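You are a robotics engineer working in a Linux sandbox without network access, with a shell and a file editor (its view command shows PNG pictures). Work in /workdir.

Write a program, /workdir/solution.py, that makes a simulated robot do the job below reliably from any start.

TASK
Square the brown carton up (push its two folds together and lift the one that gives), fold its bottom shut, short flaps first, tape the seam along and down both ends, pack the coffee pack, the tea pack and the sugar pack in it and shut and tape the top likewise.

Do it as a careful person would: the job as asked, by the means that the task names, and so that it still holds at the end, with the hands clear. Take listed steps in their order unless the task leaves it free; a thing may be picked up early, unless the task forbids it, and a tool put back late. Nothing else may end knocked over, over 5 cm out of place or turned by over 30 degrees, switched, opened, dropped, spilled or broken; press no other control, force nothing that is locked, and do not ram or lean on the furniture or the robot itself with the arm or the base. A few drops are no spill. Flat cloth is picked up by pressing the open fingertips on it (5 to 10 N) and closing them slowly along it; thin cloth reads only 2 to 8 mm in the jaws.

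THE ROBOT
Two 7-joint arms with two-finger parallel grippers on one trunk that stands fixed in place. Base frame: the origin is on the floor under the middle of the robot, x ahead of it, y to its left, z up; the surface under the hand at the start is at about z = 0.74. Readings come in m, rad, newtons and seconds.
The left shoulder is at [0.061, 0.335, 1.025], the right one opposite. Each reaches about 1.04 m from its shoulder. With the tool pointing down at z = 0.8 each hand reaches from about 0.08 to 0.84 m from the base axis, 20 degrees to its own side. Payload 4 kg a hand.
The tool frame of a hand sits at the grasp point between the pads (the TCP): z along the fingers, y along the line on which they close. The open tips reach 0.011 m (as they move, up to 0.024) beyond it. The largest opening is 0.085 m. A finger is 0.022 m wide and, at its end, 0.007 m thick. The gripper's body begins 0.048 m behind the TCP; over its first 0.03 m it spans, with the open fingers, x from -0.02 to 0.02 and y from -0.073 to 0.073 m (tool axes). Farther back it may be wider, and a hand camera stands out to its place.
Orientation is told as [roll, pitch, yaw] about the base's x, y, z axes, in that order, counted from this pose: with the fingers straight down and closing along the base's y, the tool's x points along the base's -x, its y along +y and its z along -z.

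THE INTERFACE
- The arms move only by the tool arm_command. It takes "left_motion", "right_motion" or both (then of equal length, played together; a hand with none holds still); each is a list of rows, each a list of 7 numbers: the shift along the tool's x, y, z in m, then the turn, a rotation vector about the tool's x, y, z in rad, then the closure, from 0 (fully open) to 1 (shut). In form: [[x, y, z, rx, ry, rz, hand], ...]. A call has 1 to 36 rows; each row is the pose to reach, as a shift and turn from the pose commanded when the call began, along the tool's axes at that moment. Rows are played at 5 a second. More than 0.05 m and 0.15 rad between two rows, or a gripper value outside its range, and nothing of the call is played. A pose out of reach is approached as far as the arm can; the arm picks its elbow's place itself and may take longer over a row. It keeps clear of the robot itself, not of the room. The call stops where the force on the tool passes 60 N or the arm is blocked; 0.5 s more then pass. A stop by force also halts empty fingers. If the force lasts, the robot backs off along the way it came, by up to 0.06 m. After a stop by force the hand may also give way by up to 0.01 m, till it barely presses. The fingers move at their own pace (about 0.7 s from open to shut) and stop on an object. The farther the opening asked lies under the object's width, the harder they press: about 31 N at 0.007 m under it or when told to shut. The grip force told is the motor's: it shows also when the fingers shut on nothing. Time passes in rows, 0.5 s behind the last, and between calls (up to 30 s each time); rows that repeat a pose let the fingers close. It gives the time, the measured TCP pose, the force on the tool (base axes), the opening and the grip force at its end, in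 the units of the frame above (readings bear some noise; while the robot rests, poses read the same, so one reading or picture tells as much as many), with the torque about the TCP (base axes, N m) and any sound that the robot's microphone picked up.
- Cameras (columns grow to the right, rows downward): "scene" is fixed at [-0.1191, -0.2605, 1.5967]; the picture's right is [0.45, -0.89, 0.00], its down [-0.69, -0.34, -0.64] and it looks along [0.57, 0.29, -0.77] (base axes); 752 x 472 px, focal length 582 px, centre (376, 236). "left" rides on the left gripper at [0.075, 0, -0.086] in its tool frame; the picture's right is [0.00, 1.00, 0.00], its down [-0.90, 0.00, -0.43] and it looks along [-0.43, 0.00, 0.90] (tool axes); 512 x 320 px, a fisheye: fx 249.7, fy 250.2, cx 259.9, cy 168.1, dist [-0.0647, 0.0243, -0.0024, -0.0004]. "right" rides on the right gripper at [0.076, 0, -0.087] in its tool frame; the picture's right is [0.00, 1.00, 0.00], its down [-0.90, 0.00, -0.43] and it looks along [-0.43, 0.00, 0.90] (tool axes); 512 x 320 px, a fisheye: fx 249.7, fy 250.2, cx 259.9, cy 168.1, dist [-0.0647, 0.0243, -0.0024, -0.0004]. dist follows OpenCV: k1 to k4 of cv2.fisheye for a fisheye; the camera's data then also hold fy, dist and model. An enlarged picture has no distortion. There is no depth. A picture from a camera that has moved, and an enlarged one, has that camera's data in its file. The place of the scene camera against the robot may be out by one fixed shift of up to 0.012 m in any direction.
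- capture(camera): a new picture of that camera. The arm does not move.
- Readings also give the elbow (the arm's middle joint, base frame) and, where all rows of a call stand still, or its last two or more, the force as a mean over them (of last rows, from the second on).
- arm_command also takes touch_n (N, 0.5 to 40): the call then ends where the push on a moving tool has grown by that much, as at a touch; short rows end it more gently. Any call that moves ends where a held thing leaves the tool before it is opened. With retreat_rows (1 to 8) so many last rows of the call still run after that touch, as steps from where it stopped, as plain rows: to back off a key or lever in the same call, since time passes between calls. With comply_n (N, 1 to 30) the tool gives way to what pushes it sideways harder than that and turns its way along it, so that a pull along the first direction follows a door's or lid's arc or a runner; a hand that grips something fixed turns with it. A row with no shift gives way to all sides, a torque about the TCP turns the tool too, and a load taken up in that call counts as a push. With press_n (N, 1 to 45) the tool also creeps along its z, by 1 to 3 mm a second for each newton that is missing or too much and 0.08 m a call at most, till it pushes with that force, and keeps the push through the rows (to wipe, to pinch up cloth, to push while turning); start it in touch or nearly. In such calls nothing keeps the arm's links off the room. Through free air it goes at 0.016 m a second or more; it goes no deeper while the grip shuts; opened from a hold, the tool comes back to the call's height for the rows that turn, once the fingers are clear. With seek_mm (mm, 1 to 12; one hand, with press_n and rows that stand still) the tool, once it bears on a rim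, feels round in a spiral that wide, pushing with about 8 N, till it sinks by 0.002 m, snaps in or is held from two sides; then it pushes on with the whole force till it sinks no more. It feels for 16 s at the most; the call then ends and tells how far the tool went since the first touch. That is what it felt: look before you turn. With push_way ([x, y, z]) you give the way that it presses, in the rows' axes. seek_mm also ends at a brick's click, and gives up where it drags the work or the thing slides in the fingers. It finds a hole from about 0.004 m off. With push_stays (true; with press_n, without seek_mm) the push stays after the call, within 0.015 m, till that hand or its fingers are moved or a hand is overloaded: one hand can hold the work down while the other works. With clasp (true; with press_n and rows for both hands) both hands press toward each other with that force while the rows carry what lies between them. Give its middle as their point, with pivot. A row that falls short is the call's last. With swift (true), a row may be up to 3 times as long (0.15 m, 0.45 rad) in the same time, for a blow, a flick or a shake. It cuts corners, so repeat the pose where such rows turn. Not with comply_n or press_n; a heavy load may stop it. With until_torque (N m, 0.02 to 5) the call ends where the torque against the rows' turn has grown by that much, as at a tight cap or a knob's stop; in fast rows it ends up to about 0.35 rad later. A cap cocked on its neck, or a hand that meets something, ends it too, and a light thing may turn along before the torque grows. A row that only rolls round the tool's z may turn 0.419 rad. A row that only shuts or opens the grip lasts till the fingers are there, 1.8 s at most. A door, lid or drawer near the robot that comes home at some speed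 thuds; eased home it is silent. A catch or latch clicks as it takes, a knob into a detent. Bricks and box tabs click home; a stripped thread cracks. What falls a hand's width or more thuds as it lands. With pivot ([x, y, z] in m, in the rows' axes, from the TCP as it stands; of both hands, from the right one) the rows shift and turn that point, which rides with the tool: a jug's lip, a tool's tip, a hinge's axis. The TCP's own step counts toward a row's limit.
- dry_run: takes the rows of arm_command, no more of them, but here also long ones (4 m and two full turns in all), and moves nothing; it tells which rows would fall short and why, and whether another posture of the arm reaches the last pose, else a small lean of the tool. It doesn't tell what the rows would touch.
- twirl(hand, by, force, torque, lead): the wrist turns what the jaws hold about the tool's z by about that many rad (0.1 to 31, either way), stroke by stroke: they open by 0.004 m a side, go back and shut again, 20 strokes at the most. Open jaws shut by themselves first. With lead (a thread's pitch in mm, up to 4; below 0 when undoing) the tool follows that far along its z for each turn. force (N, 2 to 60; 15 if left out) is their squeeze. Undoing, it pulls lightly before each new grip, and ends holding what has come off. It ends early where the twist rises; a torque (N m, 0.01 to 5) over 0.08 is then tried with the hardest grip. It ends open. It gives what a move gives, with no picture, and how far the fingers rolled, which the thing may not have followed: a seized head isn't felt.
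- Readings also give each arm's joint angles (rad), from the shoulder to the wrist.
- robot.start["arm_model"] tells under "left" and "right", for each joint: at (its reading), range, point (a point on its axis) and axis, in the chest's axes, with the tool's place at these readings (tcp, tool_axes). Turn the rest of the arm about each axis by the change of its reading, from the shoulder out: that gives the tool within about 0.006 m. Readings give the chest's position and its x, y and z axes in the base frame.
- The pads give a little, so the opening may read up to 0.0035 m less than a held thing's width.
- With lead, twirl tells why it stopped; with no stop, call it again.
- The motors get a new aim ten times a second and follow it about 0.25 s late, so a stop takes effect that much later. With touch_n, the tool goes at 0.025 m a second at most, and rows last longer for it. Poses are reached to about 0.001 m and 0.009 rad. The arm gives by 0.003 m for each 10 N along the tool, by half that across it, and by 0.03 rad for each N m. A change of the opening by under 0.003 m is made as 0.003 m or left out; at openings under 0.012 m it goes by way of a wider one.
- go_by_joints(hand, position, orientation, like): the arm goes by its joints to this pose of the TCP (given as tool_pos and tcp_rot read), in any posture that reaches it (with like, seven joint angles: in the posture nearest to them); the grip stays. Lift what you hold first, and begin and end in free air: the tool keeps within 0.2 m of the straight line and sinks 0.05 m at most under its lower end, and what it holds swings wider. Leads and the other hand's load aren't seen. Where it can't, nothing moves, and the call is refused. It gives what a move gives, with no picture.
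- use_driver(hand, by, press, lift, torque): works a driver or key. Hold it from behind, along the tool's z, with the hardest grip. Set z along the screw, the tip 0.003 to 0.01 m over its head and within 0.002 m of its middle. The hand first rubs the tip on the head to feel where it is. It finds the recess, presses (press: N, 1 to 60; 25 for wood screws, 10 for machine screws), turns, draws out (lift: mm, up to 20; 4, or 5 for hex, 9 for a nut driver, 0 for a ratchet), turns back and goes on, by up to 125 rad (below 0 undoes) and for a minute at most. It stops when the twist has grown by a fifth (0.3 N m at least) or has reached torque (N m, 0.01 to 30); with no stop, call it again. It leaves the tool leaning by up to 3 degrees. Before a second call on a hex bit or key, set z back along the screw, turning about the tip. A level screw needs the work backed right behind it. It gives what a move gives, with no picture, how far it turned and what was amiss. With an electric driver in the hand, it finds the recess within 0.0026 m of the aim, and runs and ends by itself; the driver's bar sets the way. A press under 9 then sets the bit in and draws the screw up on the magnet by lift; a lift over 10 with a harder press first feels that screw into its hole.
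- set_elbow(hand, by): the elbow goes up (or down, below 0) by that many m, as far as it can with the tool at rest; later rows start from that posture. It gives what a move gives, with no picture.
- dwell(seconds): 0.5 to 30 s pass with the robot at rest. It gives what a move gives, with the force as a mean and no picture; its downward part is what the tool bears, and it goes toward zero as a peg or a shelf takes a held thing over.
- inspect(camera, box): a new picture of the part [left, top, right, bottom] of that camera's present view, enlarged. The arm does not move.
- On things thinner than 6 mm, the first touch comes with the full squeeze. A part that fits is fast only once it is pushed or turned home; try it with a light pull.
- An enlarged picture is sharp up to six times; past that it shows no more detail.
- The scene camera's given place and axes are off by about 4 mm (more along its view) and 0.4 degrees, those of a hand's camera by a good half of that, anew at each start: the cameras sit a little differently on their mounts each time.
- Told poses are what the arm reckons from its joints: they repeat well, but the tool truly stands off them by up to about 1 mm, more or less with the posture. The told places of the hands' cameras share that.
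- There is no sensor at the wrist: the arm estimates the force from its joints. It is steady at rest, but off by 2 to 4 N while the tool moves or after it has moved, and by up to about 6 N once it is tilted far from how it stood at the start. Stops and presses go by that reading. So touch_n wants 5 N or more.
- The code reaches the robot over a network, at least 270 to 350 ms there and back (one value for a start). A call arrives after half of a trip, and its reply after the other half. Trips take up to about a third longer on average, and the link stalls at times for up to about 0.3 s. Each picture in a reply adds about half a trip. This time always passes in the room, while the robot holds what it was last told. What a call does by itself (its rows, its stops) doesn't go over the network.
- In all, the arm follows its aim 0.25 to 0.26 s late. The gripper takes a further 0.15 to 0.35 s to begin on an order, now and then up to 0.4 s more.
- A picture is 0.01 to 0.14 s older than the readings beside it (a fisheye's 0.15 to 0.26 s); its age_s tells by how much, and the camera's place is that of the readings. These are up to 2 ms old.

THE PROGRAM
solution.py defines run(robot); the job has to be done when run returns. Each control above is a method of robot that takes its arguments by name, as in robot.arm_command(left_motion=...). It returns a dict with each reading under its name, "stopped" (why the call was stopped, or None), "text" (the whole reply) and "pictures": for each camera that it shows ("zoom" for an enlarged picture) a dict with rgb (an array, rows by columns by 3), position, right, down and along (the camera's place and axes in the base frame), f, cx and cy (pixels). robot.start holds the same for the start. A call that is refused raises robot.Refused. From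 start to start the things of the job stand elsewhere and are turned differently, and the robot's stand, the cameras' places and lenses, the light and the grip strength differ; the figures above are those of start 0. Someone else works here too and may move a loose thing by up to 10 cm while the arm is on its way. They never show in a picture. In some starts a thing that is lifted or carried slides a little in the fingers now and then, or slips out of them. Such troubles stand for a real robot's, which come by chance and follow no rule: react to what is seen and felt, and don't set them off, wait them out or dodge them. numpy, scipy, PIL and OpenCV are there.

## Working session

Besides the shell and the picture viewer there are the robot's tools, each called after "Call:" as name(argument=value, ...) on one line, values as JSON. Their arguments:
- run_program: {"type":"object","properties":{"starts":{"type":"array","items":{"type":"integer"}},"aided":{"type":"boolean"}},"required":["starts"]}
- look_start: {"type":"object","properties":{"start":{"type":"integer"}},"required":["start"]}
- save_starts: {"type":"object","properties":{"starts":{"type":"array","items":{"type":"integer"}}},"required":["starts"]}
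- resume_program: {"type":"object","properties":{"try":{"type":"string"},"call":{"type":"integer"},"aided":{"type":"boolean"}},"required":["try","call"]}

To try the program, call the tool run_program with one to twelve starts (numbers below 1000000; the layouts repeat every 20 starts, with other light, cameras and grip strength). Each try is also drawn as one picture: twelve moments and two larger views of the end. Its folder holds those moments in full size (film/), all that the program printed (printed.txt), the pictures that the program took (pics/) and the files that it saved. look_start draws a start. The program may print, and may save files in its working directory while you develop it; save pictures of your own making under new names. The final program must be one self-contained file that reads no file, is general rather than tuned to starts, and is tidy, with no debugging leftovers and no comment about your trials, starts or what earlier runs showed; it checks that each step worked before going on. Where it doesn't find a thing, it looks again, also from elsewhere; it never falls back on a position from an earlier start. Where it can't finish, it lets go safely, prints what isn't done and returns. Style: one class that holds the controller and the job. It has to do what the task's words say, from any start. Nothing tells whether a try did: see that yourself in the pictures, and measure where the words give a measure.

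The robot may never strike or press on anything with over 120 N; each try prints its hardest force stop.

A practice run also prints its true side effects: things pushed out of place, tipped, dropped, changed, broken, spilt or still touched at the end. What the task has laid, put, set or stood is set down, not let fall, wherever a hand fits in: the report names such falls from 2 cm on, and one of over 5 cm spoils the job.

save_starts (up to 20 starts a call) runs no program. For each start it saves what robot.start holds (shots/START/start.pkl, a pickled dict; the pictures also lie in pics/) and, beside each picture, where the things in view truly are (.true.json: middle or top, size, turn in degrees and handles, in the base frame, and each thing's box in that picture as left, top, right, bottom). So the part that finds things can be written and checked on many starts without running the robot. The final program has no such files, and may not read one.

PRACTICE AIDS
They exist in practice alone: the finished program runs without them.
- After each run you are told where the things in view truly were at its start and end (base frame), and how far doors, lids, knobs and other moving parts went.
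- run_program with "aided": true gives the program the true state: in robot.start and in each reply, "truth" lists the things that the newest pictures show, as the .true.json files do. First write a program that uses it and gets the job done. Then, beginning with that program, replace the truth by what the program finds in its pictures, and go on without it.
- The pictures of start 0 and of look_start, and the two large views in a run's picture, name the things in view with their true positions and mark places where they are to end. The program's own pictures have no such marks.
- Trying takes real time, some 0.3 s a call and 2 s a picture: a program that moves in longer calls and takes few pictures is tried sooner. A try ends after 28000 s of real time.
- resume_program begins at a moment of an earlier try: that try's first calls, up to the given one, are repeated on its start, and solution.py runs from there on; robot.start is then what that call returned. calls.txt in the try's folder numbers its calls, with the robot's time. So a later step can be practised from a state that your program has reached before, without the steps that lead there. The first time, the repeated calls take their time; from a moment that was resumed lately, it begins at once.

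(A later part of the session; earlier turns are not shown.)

Call:
resume_program(try="010_start5", call=25, aided=true)

```text
start 5: the program ran to its end; ended at 166 s after 71 calls; force stops 0; side effects: none; picture: runs/013_start5/film.png
truly, at the start (base frame, m): brown carton middle [0.446, -0.056, 0.742], turned -76.0 degrees; coffee pack middle [0.324, 0.219, 0.76], turned 125.0 degrees; brown carton inside top [0.403, -0.067, 0.813], turned -76.0 degrees; tea pack middle [0.453, 0.131, 0.759], turned -40.0 degrees; sugar pack middle [0.668, 0.156, 0.756], turned 117.0 degrees; brown carton back wall middle [0.48, -0.191, 0.751], turned to 178.0 degrees (shut 90.0, open 0.0); brown carton back top flap middle [0.564, -0.17, 0.751], turned to 0.0 degrees (shut 90.0, open 0.0); brown carton back bottom flap middle [0.396, -0.212, 0.751], turned to 0.0 degrees (shut 90.0, open 0.0); brown carton front top flap middle [0.53, -0.035, 0.742], turned to 0.0 degrees (shut 90.0, open 0.0); carton leaflet middle [0.766, -0.149, 0.873], turned -92.0 degrees; brown carton left wall middle [0.438, -0.026, 0.748], turned to 2.0 degrees (shut 90.0, open 0.0); red tape gun middle [0.457, -0.407, 0.769], turned 0.0 degrees; brown carton left top flap middle [0.518, -0.006, 0.748], turned to 0.0 degrees (shut 90.0, open 0.0); brown carton front bottom flap middle [0.362, -0.077, 0.742], turned to 0.0 degrees (shut 90.0, open 0.0); brown carton left bottom flap middle [0.359, -0.047, 0.748], turned to 0.0 degrees (shut 90.0, open 0.0); serving board middle [0.48, 0.465, 0.748], turned -90.0 degrees
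truly, at the end (base frame, m): brown carton middle [0.455, 0.043, 0.742], turned -90.0 degrees; coffee pack middle [0.324, 0.219, 0.76], turned 125.0 degrees; brown carton inside top [0.41, 0.043, 0.813], turned -90.0 degrees; tea pack middle [0.76, 0.201, 0.759], turned 0.0 degrees; sugar pack middle [0.668, 0.156, 0.756], turned 117.0 degrees; brown carton left wall middle [0.455, 0.073, 0.748], turned to 2.0 degrees (shut 90.0, open 0.0); brown carton right wall middle [0.454, -0.127, 0.744], turned to 2.0 degrees (shut 90.0, open 0.0); brown carton left bottom flap middle [0.372, 0.074, 0.748], turned to 0.0 degrees (shut 90.0, open 0.0); brown carton left top flap middle [0.537, 0.073, 0.748], turned to 0.0 degrees (shut 90.0, open 0.0); brown carton right bottom flap middle [0.372, -0.126, 0.744], turned to 0.0 degrees (shut 90.0, open 0.0); brown carton back wall middle [0.454, -0.097, 0.751], turned to 178.0 degrees (shut 90.0, open 0.0); brown carton right top flap middle [0.537, -0.127, 0.744], turned to 0.0 degrees (shut 90.0, open 0.0); brown carton front bottom flap middle [0.368, 0.044, 0.742], turned to 0.1 degrees (shut 90.0, open 0.0); brown carton front top flap middle [0.541, 0.043, 0.742], turned to 0.1 degrees (shut 90.0, open 0.0); red tape gun middle [0.457, -0.407, 0.769], turned 0.0 degrees; brown carton back bottom flap middle [0.368, -0.096, 0.751], turned to 0.0 degrees (shut 90.0, open 0.0)
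truly, parts that move: brown carton back wall turns from 90 (shut) to 0 (open) degrees: 178 at the start, 169.5 to 178 on the way, 178 at the end; brown carton back top flap turns from 90 (shut) to 0 (open) degrees: 0 at the start, 0 to 0 on the way, 0 at the end; brown carton back bottom flap turns from 90 (shut) to 0 (open) degrees: 0 at the start, 0 to 0 on the way, 0 at the end; brown carton front top flap turns from 90 (shut) to 0 (open) degrees: 0 at the start, 0 to 0.1 on the way, 0.1 at the end; brown carton left wall turns from 90 (shut) to 0 (open) degrees: 2 at the start, 2 to 10.5 on the way, 2 at the end; brown carton left top flap turns from 90 (shut) to 0 (open) degrees: 0 at the start, 0 to 0 on the way, 0 at the end; brown carton front bottom flap turns from 90 (shut) to 0 (open) degrees: 0 at the start, 0 to 0.1 on the way, 0.1 at the end; brown carton left bottom flap turns from 90 (shut) to 0 (open) degrees: 0 at the start, 0 to 0 on the way, 0 at the end
reach right [-0.03  0.39  0.03  1.93 -0.41  0.89 -1.25] 0.04 
0 0.002 20 0.0085 pre t89 |l [0.4506, 0.1222, 0.7632] F[1.2, 4.9, -0.1] w0.0503 |r [0.4499, -0.2453, 0.7643] F[0.2, -5.2, 0.3] w0.0503
[6.8, 8.5, 10.4, 12.6, 13.7, 15.9, 18.1, 20.7, 22.6, 24.8, 27.2, 30.0]
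   bbf=0 btf=0 bw=170 fbf=0 ftf=0 lbf=0 ltf=0 lw=10 rbf=-0 rtf=-0 rw=10 [[0.453, 0.028, 0.742], -89.0, 0]
   stop stopped in row 4 (right hand): the held thing left the tool; the commanded pose is now the measured one
   bbf=0 bw=178 fbf=0 ftf=0 lbf=0 ltf=0 lw=2 rbf=-0 rtf=-0 rw=2 [[0.452, 0.025, 0.742], -89.0, 0]
7 0.0035 20 0.0085 pre t114 |l [0.4514, 0.1558, 0.764] F[1.1, 0.5, 0.0] w0.05 |r [0.4501, -0.2261, 0.764] F[1.6, -0.2, 0.2] w0.0496
[0.5, 0.5, 0.6, 0.5, 0.4]
   bbf=0 btf=0 bw=178 fbf=0 ftf=0 lbf=0 ltf=0 lw=2 rbf=-0 rtf=-0 rw=2 [[0.454, 0.031, 0.742], -90.0, 0]
   bbf=0 bw=178 fbf=0 ftf=0 lbf=0 ltf=0 lw=2 rbf=0 rtf=-0 rw=2 [[0.454, 0.031, 0.742], -90.0, 0]
7 0.0035 15 0.0068 pre t131 |l [0.4512, 0.1612, 0.764] F[0.9, 1.1, 0.0] w0.05 |r [0.45, -0.2188, 0.7637] F[2.1, -0.9, 1.9] w0.0496
[1.1, 1.1, 1.0, 0.9, 1.1]
   bbf=0 btf=0 bw=178 fbf=0 ftf=0 lbf=0 ltf=0 lw=2 rbf=0 rtf=-0 rw=2 [[0.455, 0.037, 0.742], -90.0, 0]
   bbf=0 bw=178 fbf=0 ftf=0 lbf=0 ltf=0 lw=2 rbf=0 rtf=0 rw=2 [[0.455, 0.037, 0.742], -90.0, 0]
0 0.002 20 0.0085 pre t149 |l [0.4508, 0.165, 0.764] F[0.8, 1.0, -0.2] w0.05 |r [0.4498, -0.2142, 0.7638] F[2.3, -0.5, -0.1] w0.0496
[0.9, 1.0, 1.0, 1.0, 1.0]
   bbf=0 btf=0 bw=178 fbf=0 ftf=0 lbf=0 ltf=0 lw=2 rbf=0 rtf=0 rw=2 [[0.455, 0.043, 0.742], -90.0, 0]
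   bbf=0 bw=178 fbf=0 ftf=0 lbf=0 ltf=0 lw=2 rbf=0 rtf=0 rw=2 [[0.455, 0.043, 0.742], -90.0, 0]
```

```bash
cd /workdir && ls -la && cat mk.sh && wc -l dev/*.py
```

```text
total 68
drwxr-xr-x  8 agent agent  4096 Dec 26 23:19 .
drwxr-xr-x 22 root  root   4096 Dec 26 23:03 ..
drwxr-xr-x  2 agent agent  4096 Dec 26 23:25 dev
-rw-r--r--  1 agent agent  1227 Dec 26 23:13 kin.py
-rw-r--r--  1 agent agent  1372 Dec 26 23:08 lib.py
-rwxr-xr-x  1 agent agent    61 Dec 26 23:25 mk.sh
drwxr-xr-x  2 agent agent  4096 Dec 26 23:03 pics
drwxr-xr-x 14 agent agent  4096 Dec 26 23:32 runs
drwxr-xr-x 22 agent agent  4096 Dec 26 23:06 shots
-rw-r--r--  1 agent agent 15677 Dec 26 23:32 solution.py
drwxr-xr-x  3 agent agent  4096 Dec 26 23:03 start0
drwxr-xr-x  2 agent agent  4096 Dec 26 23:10 tmp
-rw-r--r--  1 agent agent   524 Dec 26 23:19 v.py
#!/bin/bash
cat dev/ctl.py dev/steps.py dev/$1 > solution.py
  127 dev/base0.py
  199 dev/ctl.py
    9 dev/e1.py
   21 dev/e2.py
   17 dev/e3.py
   20 dev/r.py
   72 dev/steps.py
  465 total
```

```bash
cd /workdir && cat dev/ctl.py dev/steps.py dev/r.py
```

```text
import numpy as np
import cv2
from scipy.spatial.transform import Rotation

X, Y, Z = np.eye(3)
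HANDS = ("left", "right")
SIDE = {"left": 1.0, "right": -1.0}
DOWN = np.diag([-1.0, 1.0, -1.0])
rad = np.radians


def vec(*a):
    return np.array(a, float)


def unit(v):
    return np.asarray(v, float) / np.linalg.norm(v)


def turn(axis, angle):
    x, y, z = unit(axis)
    k = np.array([[0, -z, y], [z, 0, -x], [-y, x, 0]])
    return np.eye(3) + np.sin(angle) * k + (1 - np.cos(angle)) * k @ k


def rotvec(m):
    return Rotation.from_matrix(m).as_rotvec()


def heading(yaw):
    return vec(np.cos(yaw), np.sin(yaw), 0)


def axes(z, x):
    """Tool axes with the fingers along z and the camera on the side x."""
    z = unit(z)
    x = unit(x - z * (x @ z))
    return np.column_stack([x, np.cross(z, x), z])


def closure(opening):
    return float(np.clip(1 - opening / 0.085, 0, 1))


def tip_length(opening):
    """How far the fingertips reach beyond the TCP."""
    return float(np.interp(opening, [0, 0.02, 0.035, 0.05, 0.07, 0.085], [0.024, 0.0235, 0.0225, 0.0205, 0.016, 0.011]))


class Failed(Exception):
    pass


class Ctl:
    def __init__(self, robot):
        self.robot = robot
        self.now = dict(robot.start)
        self.model = robot.start.get("arm_model") or MODEL
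        self.chest = np.array(robot.start.get("chest position", [0, 0, 1.0248]))
        self.p, self.R, self.g = {}, {}, {}
        for hand in HANDS:
            self.p[hand], self.R[hand] = self.measured(hand)
            self.g[hand] = closure(self.opening(hand)) if self.now[hand + "_grip_force"] < 10 else 1.0

    def call(self, control, **args):
        reply = getattr(self.robot, control)(**args)
        self.now.update(reply)
        return reply

    def measured(self, hand):
        return (np.array(self.now[hand + "_tool_pos"]),
                Rotation.from_euler("xyz", self.now[hand + "_tcp_rot"]).as_matrix() @ DOWN)

    def opening(self, hand):
        return self.now[hand + "_gripper_width"]

    def force(self, hand):
        return np.array(self.now[hand + "_force"])

    def forward(self, hand, q):
        m = self.model[hand]
        R, t, points, spins = np.eye(3), self.chest, [], []
        for axis, point, at, angle in zip(m["axis"], np.array(m["point"]), m["at"], q):
            points.append(R @ point + t)
            spins.append(R @ axis)
            step = turn(axis, angle - at)
            R, t = R @ step, t + R @ (point - step @ point)
        return R @ m["tcp"] + t, R @ np.array(m["tool_axes"]).T, np.array(points), np.array(spins)

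    def inverse(self, hand, p, R, q, rounds=40):
        """Joint angles near q for a pose, elbow up and out, and how far they miss it."""
        low, high = np.array(self.model[hand]["range"]).T
        q = np.array(q, float)
        for k in range(rounds):
            at, facing, points, spins = self.forward(hand, q)
            miss = np.r_[p - at, 0.3 * rotvec(R @ facing.T)]
            J = np.vstack([np.cross(spins, at - points).T, 0.3 * spins.T])
            pinv = J.T @ np.linalg.inv(J @ J.T + 1e-4 * np.eye(6))
            step = pinv @ miss
            if k < rounds - 5:
                wish = -3 * ((2 * q - low - high) / (high - low)) ** 7
                wish[:3] += np.cross(spins[:3], points[3] - points[:3]) @ vec(0, SIDE[hand], 3)
                step += 0.15 * (np.eye(7) - pinv @ J) @ wish
            q = np.clip(q + step * min(1, 0.4 / (abs(step).max() + 1e-9)), low, high)
        return q, np.linalg.norm(miss)

    def posture(self, hand, p, R):
        """The most comfortable joint angles for a pose, and their cost."""
        m = self.model[hand]
        low, high = np.array(m["range"]).T
        wrist = p - 0.309 * R[:, 2] - m["point"][1] - self.chest
        swing = np.arctan2(wrist[1], wrist[0]) * np.sign(m["axis"][0][2])
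        found = []
        for q5 in (0, 1.4, -1.4):
            for q7 in (-1.6, 1.6):
                q, miss = self.inverse(hand, p, R, [swing, 0.5, 0, 1.4, q5, 1.2, q7])
                tight = np.maximum(0, 0.6 - np.minimum(q - low, high - q))
                found.append((100 * miss + 3 * tight @ tight + 0.1 * abs(q[2]) + 0.1 * abs(q[4])
                              + (q[1] < -0.3) + 0.5 * (q[5] < 0), q))
        cost, q = min(found, key=lambda f: f[0])
        return q, cost

    def reach(self, hand, p, R, opening=None):
        """Go through free air into a comfortable posture."""
        q, cost = self.posture(hand, p, R)
        reply = self.call("go_by_joints", hand=hand, position=p.tolist(), like=q.tolist(),
                          orientation=Rotation.from_matrix(R @ DOWN).as_euler("xyz").tolist())
        self.note("reach", hand, np.round(q, 2), round(cost, 2), reply["stopped"] or "")
        self.p[hand], self.R[hand] = self.measured(hand) if reply["stopped"] else (p, R)
        if opening is not None and closure(opening) != self.g[hand]:
            self.move(hand, opening=opening)

    def play(self, rows, **options):
        """Play rows of (position, axes, closure) for one or both hands; tell what stopped them."""
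        count = max(map(len, rows.values()))
        rows = {hand: r + r[-1:] * (count - len(r)) for hand, r in rows.items()}
        for first in range(0, count, 36):
            motions = {}
            for hand, r in rows.items():
                back = self.R[hand].T
                motions[hand + "_motion"] = [np.r_[back @ (p - self.p[hand]), rotvec(back @ R), g].tolist()
                                             for p, R, g in r[first:first + 36]]
            reply = self.call("arm_command", **motions, **options)
            for hand, r in rows.items():
                self.p[hand], self.R[hand], self.g[hand] = r[first:first + 36][-1]
                if reply["stopped"]:
                    self.p[hand], self.R[hand] = self.measured(hand)
            for l in reply["text"].split("\n"):
                if any(k in l for k in ("reach", "sound", "heard", "slid", "short")): self.note("   !", l[:220])
            if reply["stopped"]:
                self.note("   stop", reply["stopped"][:200] if "touch_n" not in options else "touch")
                return reply["stopped"]
        return None

    def follow(self, poses, speed=0.2, spin=0.6, **options):
        """Lead the hands together through lists of poses, at so many m and rad a second."""
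        rows = {hand: [] for hand in poses}
        last = {hand: (self.p[hand], self.R[hand], self.g[hand]) for hand in poses}
        for group in zip(*poses.values()):
            legs = {}
            for hand, pose in zip(poses, group):
                p, R, g = last[hand]
                last[hand] = (pose[0], pose[1], closure(pose[2]) if len(pose) > 2 else g)
                legs[hand] = (p, R, pose[0] - p, rotvec(pose[1] @ R.T))
            count = max(max(np.linalg.norm(shift) / speed, np.linalg.norm(w) / spin) for _, _, shift, w in legs.values())
            count = max(1, int(np.ceil(5 * count - 1e-6)))
            for hand, (p, R, shift, w) in legs.items():
                rows[hand] += [(p + shift * s, Rotation.from_rotvec(w * s).as_matrix() @ R, last[hand][2])
                               for s in np.arange(1, count + 1) / count]
        return self.play(rows, **options)

    def move(self, hand, p=None, R=None, opening=None, **options):
        pose = (self.p[hand] if p is None else p, self.R[hand] if R is None else R)
        return self.follow({hand: [pose if opening is None else pose + (opening,)]}, **options)

    def shift(self, hand, by, **options):
        return self.move(hand, self.p[hand] + by, **options)

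    def shift_both(self, left, right, **options):
        return self.follow({h: [(self.p[h] + by, self.R[h])] for h, by in zip(HANDS, (left, right))}, **options)

    def rest(self, seconds=0.5):
        self.call("dwell", seconds=seconds)

    def note(self, *a):
        print(*a)

    def sh(self, tag, *hands):
        L = self.now
        print(tag, f"t{L['time']:.0f}", *[f"|{h[0]} {np.round(L[h+'_tool_pos'],4).tolist()} F{L[h+'_force']} w{L[h+'_gripper_width']}" for h in hands or HANDS])

    def see(self, cam="scene", quiet=False):
        r = self.call("capture", camera=cam)
        T = self.T = {t["name"].replace("brown carton ", ""): t for t in r.get("truth", [])}
        s = lambda k: "".join(w[0] for w in k.split())
        if not quiet:
            print("  ", " ".join(f"{s(k)}={v['now']:.0f}" for k, v in sorted(T.items()) if "now" in v), [v for k, v in T.get("brown carton", {}).items() if k in ("centre", "yaw", "tilt")])
        return T
MODEL={'left': {'at': [0.12811, 0.75643, 0.94405, 1.17967, -0.59202, 1.47533, -2.41815], 'range': [[-3.05433, 3.05433], [-2.19911, 2.19911], [-3.05433, 3.05433], [0.03491, 2.53073], [-3.05433, 3.05433], [-2.04204, 2.04204], [-3.05433, 3.05433]], 'point': [[0.06, 0.33, -0.1284], [0.0607, 0.3353, 0.0], [0.2047, 0.3232, 0.153], [0.3512, 0.3006, 0.3024], [0.51, 0.4337, 0.2791], [0.5892, 0.5033, 0.269], [0.5893, 0.5033, 0.1016]], 'axis': [[0.0, 0.0, -1.0], [0.1278, 0.9918, 0.0], [0.6808, -0.0877, 0.7272], [-0.5092, 0.657, 0.5559], [0.7463, 0.6588, -0.095], [-0.6618, 0.7497, 0.0004], [-0.0001, 0.0005, -1.0]], 'slides': [False, False, False, False, False, False, False], 'tcp': [0.5893, 0.5034, -0.0405], 'tool_axes': [[-1.0, 0.0003, 0.0001], [0.0003, 1.0, 0.0005], [-0.0001, 0.0005, -1.0]]}, 'right': {'at': [0.27489, 0.39584, -0.43197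, 1.31947, 0.16319, 1.46084, 2.44503], 'range': [[-3.05433, 3.05433], [-2.19911, 2.19911], [-3.05433, 3.05433], [0.03491, 2.53073], [-3.05433, 3.05433], [-2.04204, 2.04204], [-3.05433, 3.05433]], 'point': [[0.06, -0.33, -0.1284], [0.0615, -0.3352, 0.0], [0.1413, -0.3193, 0.1941], [0.2154, -0.2924, 0.3892], [0.3706, -0.1548, 0.3674], [0.4513, -0.0872, 0.3558], [0.4512, -0.0871, 0.1883]], 'axis': [[0.0, 0.0, 1.0], [-0.2714, 0.9625, 0.0], [-0.3712, -0.1046, -0.9226], [-0.6183, 0.7692, 0.1615], [-0.7634, -0.6366, 0.1097], [-0.6405, 0.768, -0.0001], [0.0, 0.0, 1.0]], 'slides': [False, False, False, False, False, False, False], 'tcp': [0.4512, -0.0871, 0.0463], 'tool_axes': [[-1.0, 0.0016, 0.0], [0.0016, 1.0, 0.0], [0.0, 0.0, -1.0]]}}
TABLE = 0.74
class Job(Ctl):
    def carry_pack(self, at, yaw, height, to, to_yaw):
        hand = "left"
        best = min(((self.posture(hand, at, axes(-Z, heading(yaw + k)))[1], k) for k in (0, np.pi)))[1]
        R = axes(-Z, heading(yaw + best))
        p = vec(at[0], at[1], TABLE + 0.028)
        self.reach(hand, p + 0.12 * Z, R, 0.085)
        self.move(hand, p); self.move(hand, opening=0.0); self.shift(hand, 0.08 * Z)
        d = (to_yaw - yaw + np.pi / 2) % np.pi - np.pi / 2
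        self.move(hand, vec(to[0], to[1], p[2] + 0.08), turn(Z, d) @ R)
        self.shift(hand, -0.08 * Z, speed=0.1); self.move(hand, opening=0.085); self.shift(hand, 0.12 * Z)

    def slide(self, c, yaw, goal):
        def pose(hand, c, yaw, z):
            u = heading(yaw + np.pi / 2)
            return c + SIDE[hand] * 0.11 * u + (z + tip_length(0.06)) * Z, axes(-Z, SIDE[hand] * u)
        for hand in HANDS:
            self.reach(hand, *pose(hand, c, yaw, 0.15), 0.06)
        self.follow({h: [pose(h, c, yaw, 0.022)] for h in HANDS})
        for hand in HANDS:
            self.shift(hand, -0.025 * Z, speed=0.01, touch_n=7); self.sh("press", hand)
        z = {h: self.p[h][2] - TABLE - tip_length(0.06) - 0.0015 for h in HANDS}
        self.follow({h: [pose(h, c + (goal - c) * s, yaw * (1 - s), z[h]) for s in np.linspace(0, 1, 9)] for h in HANDS}, speed=0.05, spin=0.3)
        self.sh("slid")
        self.shift_both(0.04 * Z, 0.04 * Z)

    def square(self, c, over=145, resume=False):
        u = Y
        A = c + 0.172 * u
        B = A - 0.202 * u + 0.003 * Z
        w = 0.04
        def stop(theta, back=0.0, up=0.0):
            t = rad(max(0, theta - 60))
            R = axes(-Z * np.cos(t) - u * np.sin(t), u)
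            edge = A + (0.023 + back) * u + (0.0015 + up) * Z
            return edge - 0.011 * R[:, 0] - tip_length(0.05) * R[:, 2], R
        def hook(theta, back=0.0, up=0.0):
            th = rad(theta)
            along = np.cos(th) * u - np.sin(th) * Z
            out = -np.sin(th) * u - np.cos(th) * Z
            C = B - 0.14 * along + 0.003 * out
            t = rad(30) if theta <= 90 else np.arcsin(0.5 * np.sin(th))
            R = axes(u * np.sin(t) - Z * np.cos(t), X)
            n = u * np.cos(t) + Z * np.sin(t)
            if theta <= 60:
                P = C + np.interp(theta, [2, 10, 60], [0.0, 0.004, 0.013]) * R[:, 2]
            else:
                P = C + np.interp(theta, [60, 90, 145], [0.013, 0.018, 0.016]) * along
            return P + n * w / 2 - tip_length(w) * R[:, 2] - back * u + up * Z, R
        if not resume:
            self.move("left", *stop(0, 0.01, 0.06), 0.05); self.move("left", *stop(0, 0.01))
            self.shift("right", 0.1 * Z)
            self.reach("right", *hook(2, 0.012, 0.14), w); self.move("right", *hook(2, 0.012, 0.01))
            self.move("right", *hook(2, 0.012), speed=0.02); self.sh("down")
        self.follow({"left": [stop(0)], "right": [hook(2)]}, speed=0.02); self.sh("in")
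        self.shift("right", 0.02 * u, speed=0.005, touch_n=7); self.sh("pushed")
        dy = self.p["right"][1] - hook(2)[0][1] + 0.0015
        hook0 = hook
        hook = lambda t, up=0.0: hook0(t, -dy * np.interp(t, [20, 60], [1, 0]), up)
        for ths in ([4, 6], [8, 10], [15, 20], [25, 30], [35, 40, 45, 50, 55, 60], [65, 70, 75, 80, 85, 90]):
            self.follow({"left": [stop(t) for t in ths], "right": [hook(t) for t in ths]}, speed=0.04); self.sh(ths[-1])
            if ths[-1] in (20, 90): self.see()
        self.shift("right", -0.015 * Z, speed=0.01, touch_n=7); self.sh("clamp")
        dz = self.p["right"][2] - hook(90)[0][2] - 0.002
        self.move("right", *hook(90, up=dz)); self.sh("clamp")
        self.move("left", *stop(90, 0.04, 0.02)); self.shift("left", vec(0, 0.1, 0.16)); self.see()
        ths = np.arange(95, over + 1, 5)
        self.follow({"right": [hook(t, up=dz) for t in ths]}, speed=0.05); self.sh("over"); self.see()
        self.follow({"right": [hook(t, up=dz) for t in ths[::-1]]}, speed=0.05); self.sh("back"); self.see()
        self.shift("right", vec(0, -0.03, 0.04), speed=0.05); self.see()
        self.rest(20); self.see()
def run(robot):
    j=Job(robot); u=Y
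    j.shift_both(0.04*Z,0.04*Z)
    def tip(h,y,z,t):
        "narrow side, leaning outward by t; (y,z) is the tip's inner edge"
        o=SIDE[h]*u; R=axes(-Z*np.cos(t)-o*np.sin(t),o)
        return vec(0.45,y,TABLE+z)+0.011*R[:,0]-tip_length(.05)*R[:,2],R,0.05
    j.shift('right',0.1*Z); j.reach('right',*tip('right',-0.24,0.15,0.3)[:2],0.05)
    for tl,zl,tr,zr,lift in [(0,.002,20,0.0085,0.02),(7,.0035,20,0.0085,0.02),(7,.0035,15,0.0068,0.02),(0,.002,20,0.0085,0.08)]:
        T=j.see(quiet=True); a=T['brown carton']['centre'][1]+0.1
        L=lambda y,z:tip('left',y,z,rad(tl)); Rr=lambda y,z:tip('right',y,z,rad(tr))
        j.follow({'left':[L(a+0.01,0.04),L(a+0.01,0.008)],'right':[Rr(a-0.34-0.012,0.04),Rr(a-0.34-0.012,zr+0.003)]},speed=0.08)
        j.follow({'left':[L(a+0.001,zl)],'right':[Rr(a-0.34-0.003,zr)]},speed=0.02)
        j.shift('right',0.009*u,speed=0.02); j.sh(f'{tl} {zl} {tr} {zr} pre')
        j.shift('right',lift*Z+lift**2/0.68*u,speed=0.03); out=[]
        for k in range(12):
            j.shift('right',0.003*u,speed=0.015); f=j.force('left')[1]; out.append(float(f))
            if f<max(out)-3 or (k>3 and f<4): break
        print(out); j.see()
        j.shift('right',-lift*Z-0.012*u,speed=0.03); j.shift('right',-0.04*u,speed=0.03); j.shift_both(0.04*Z,0.04*Z); j.see()
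```

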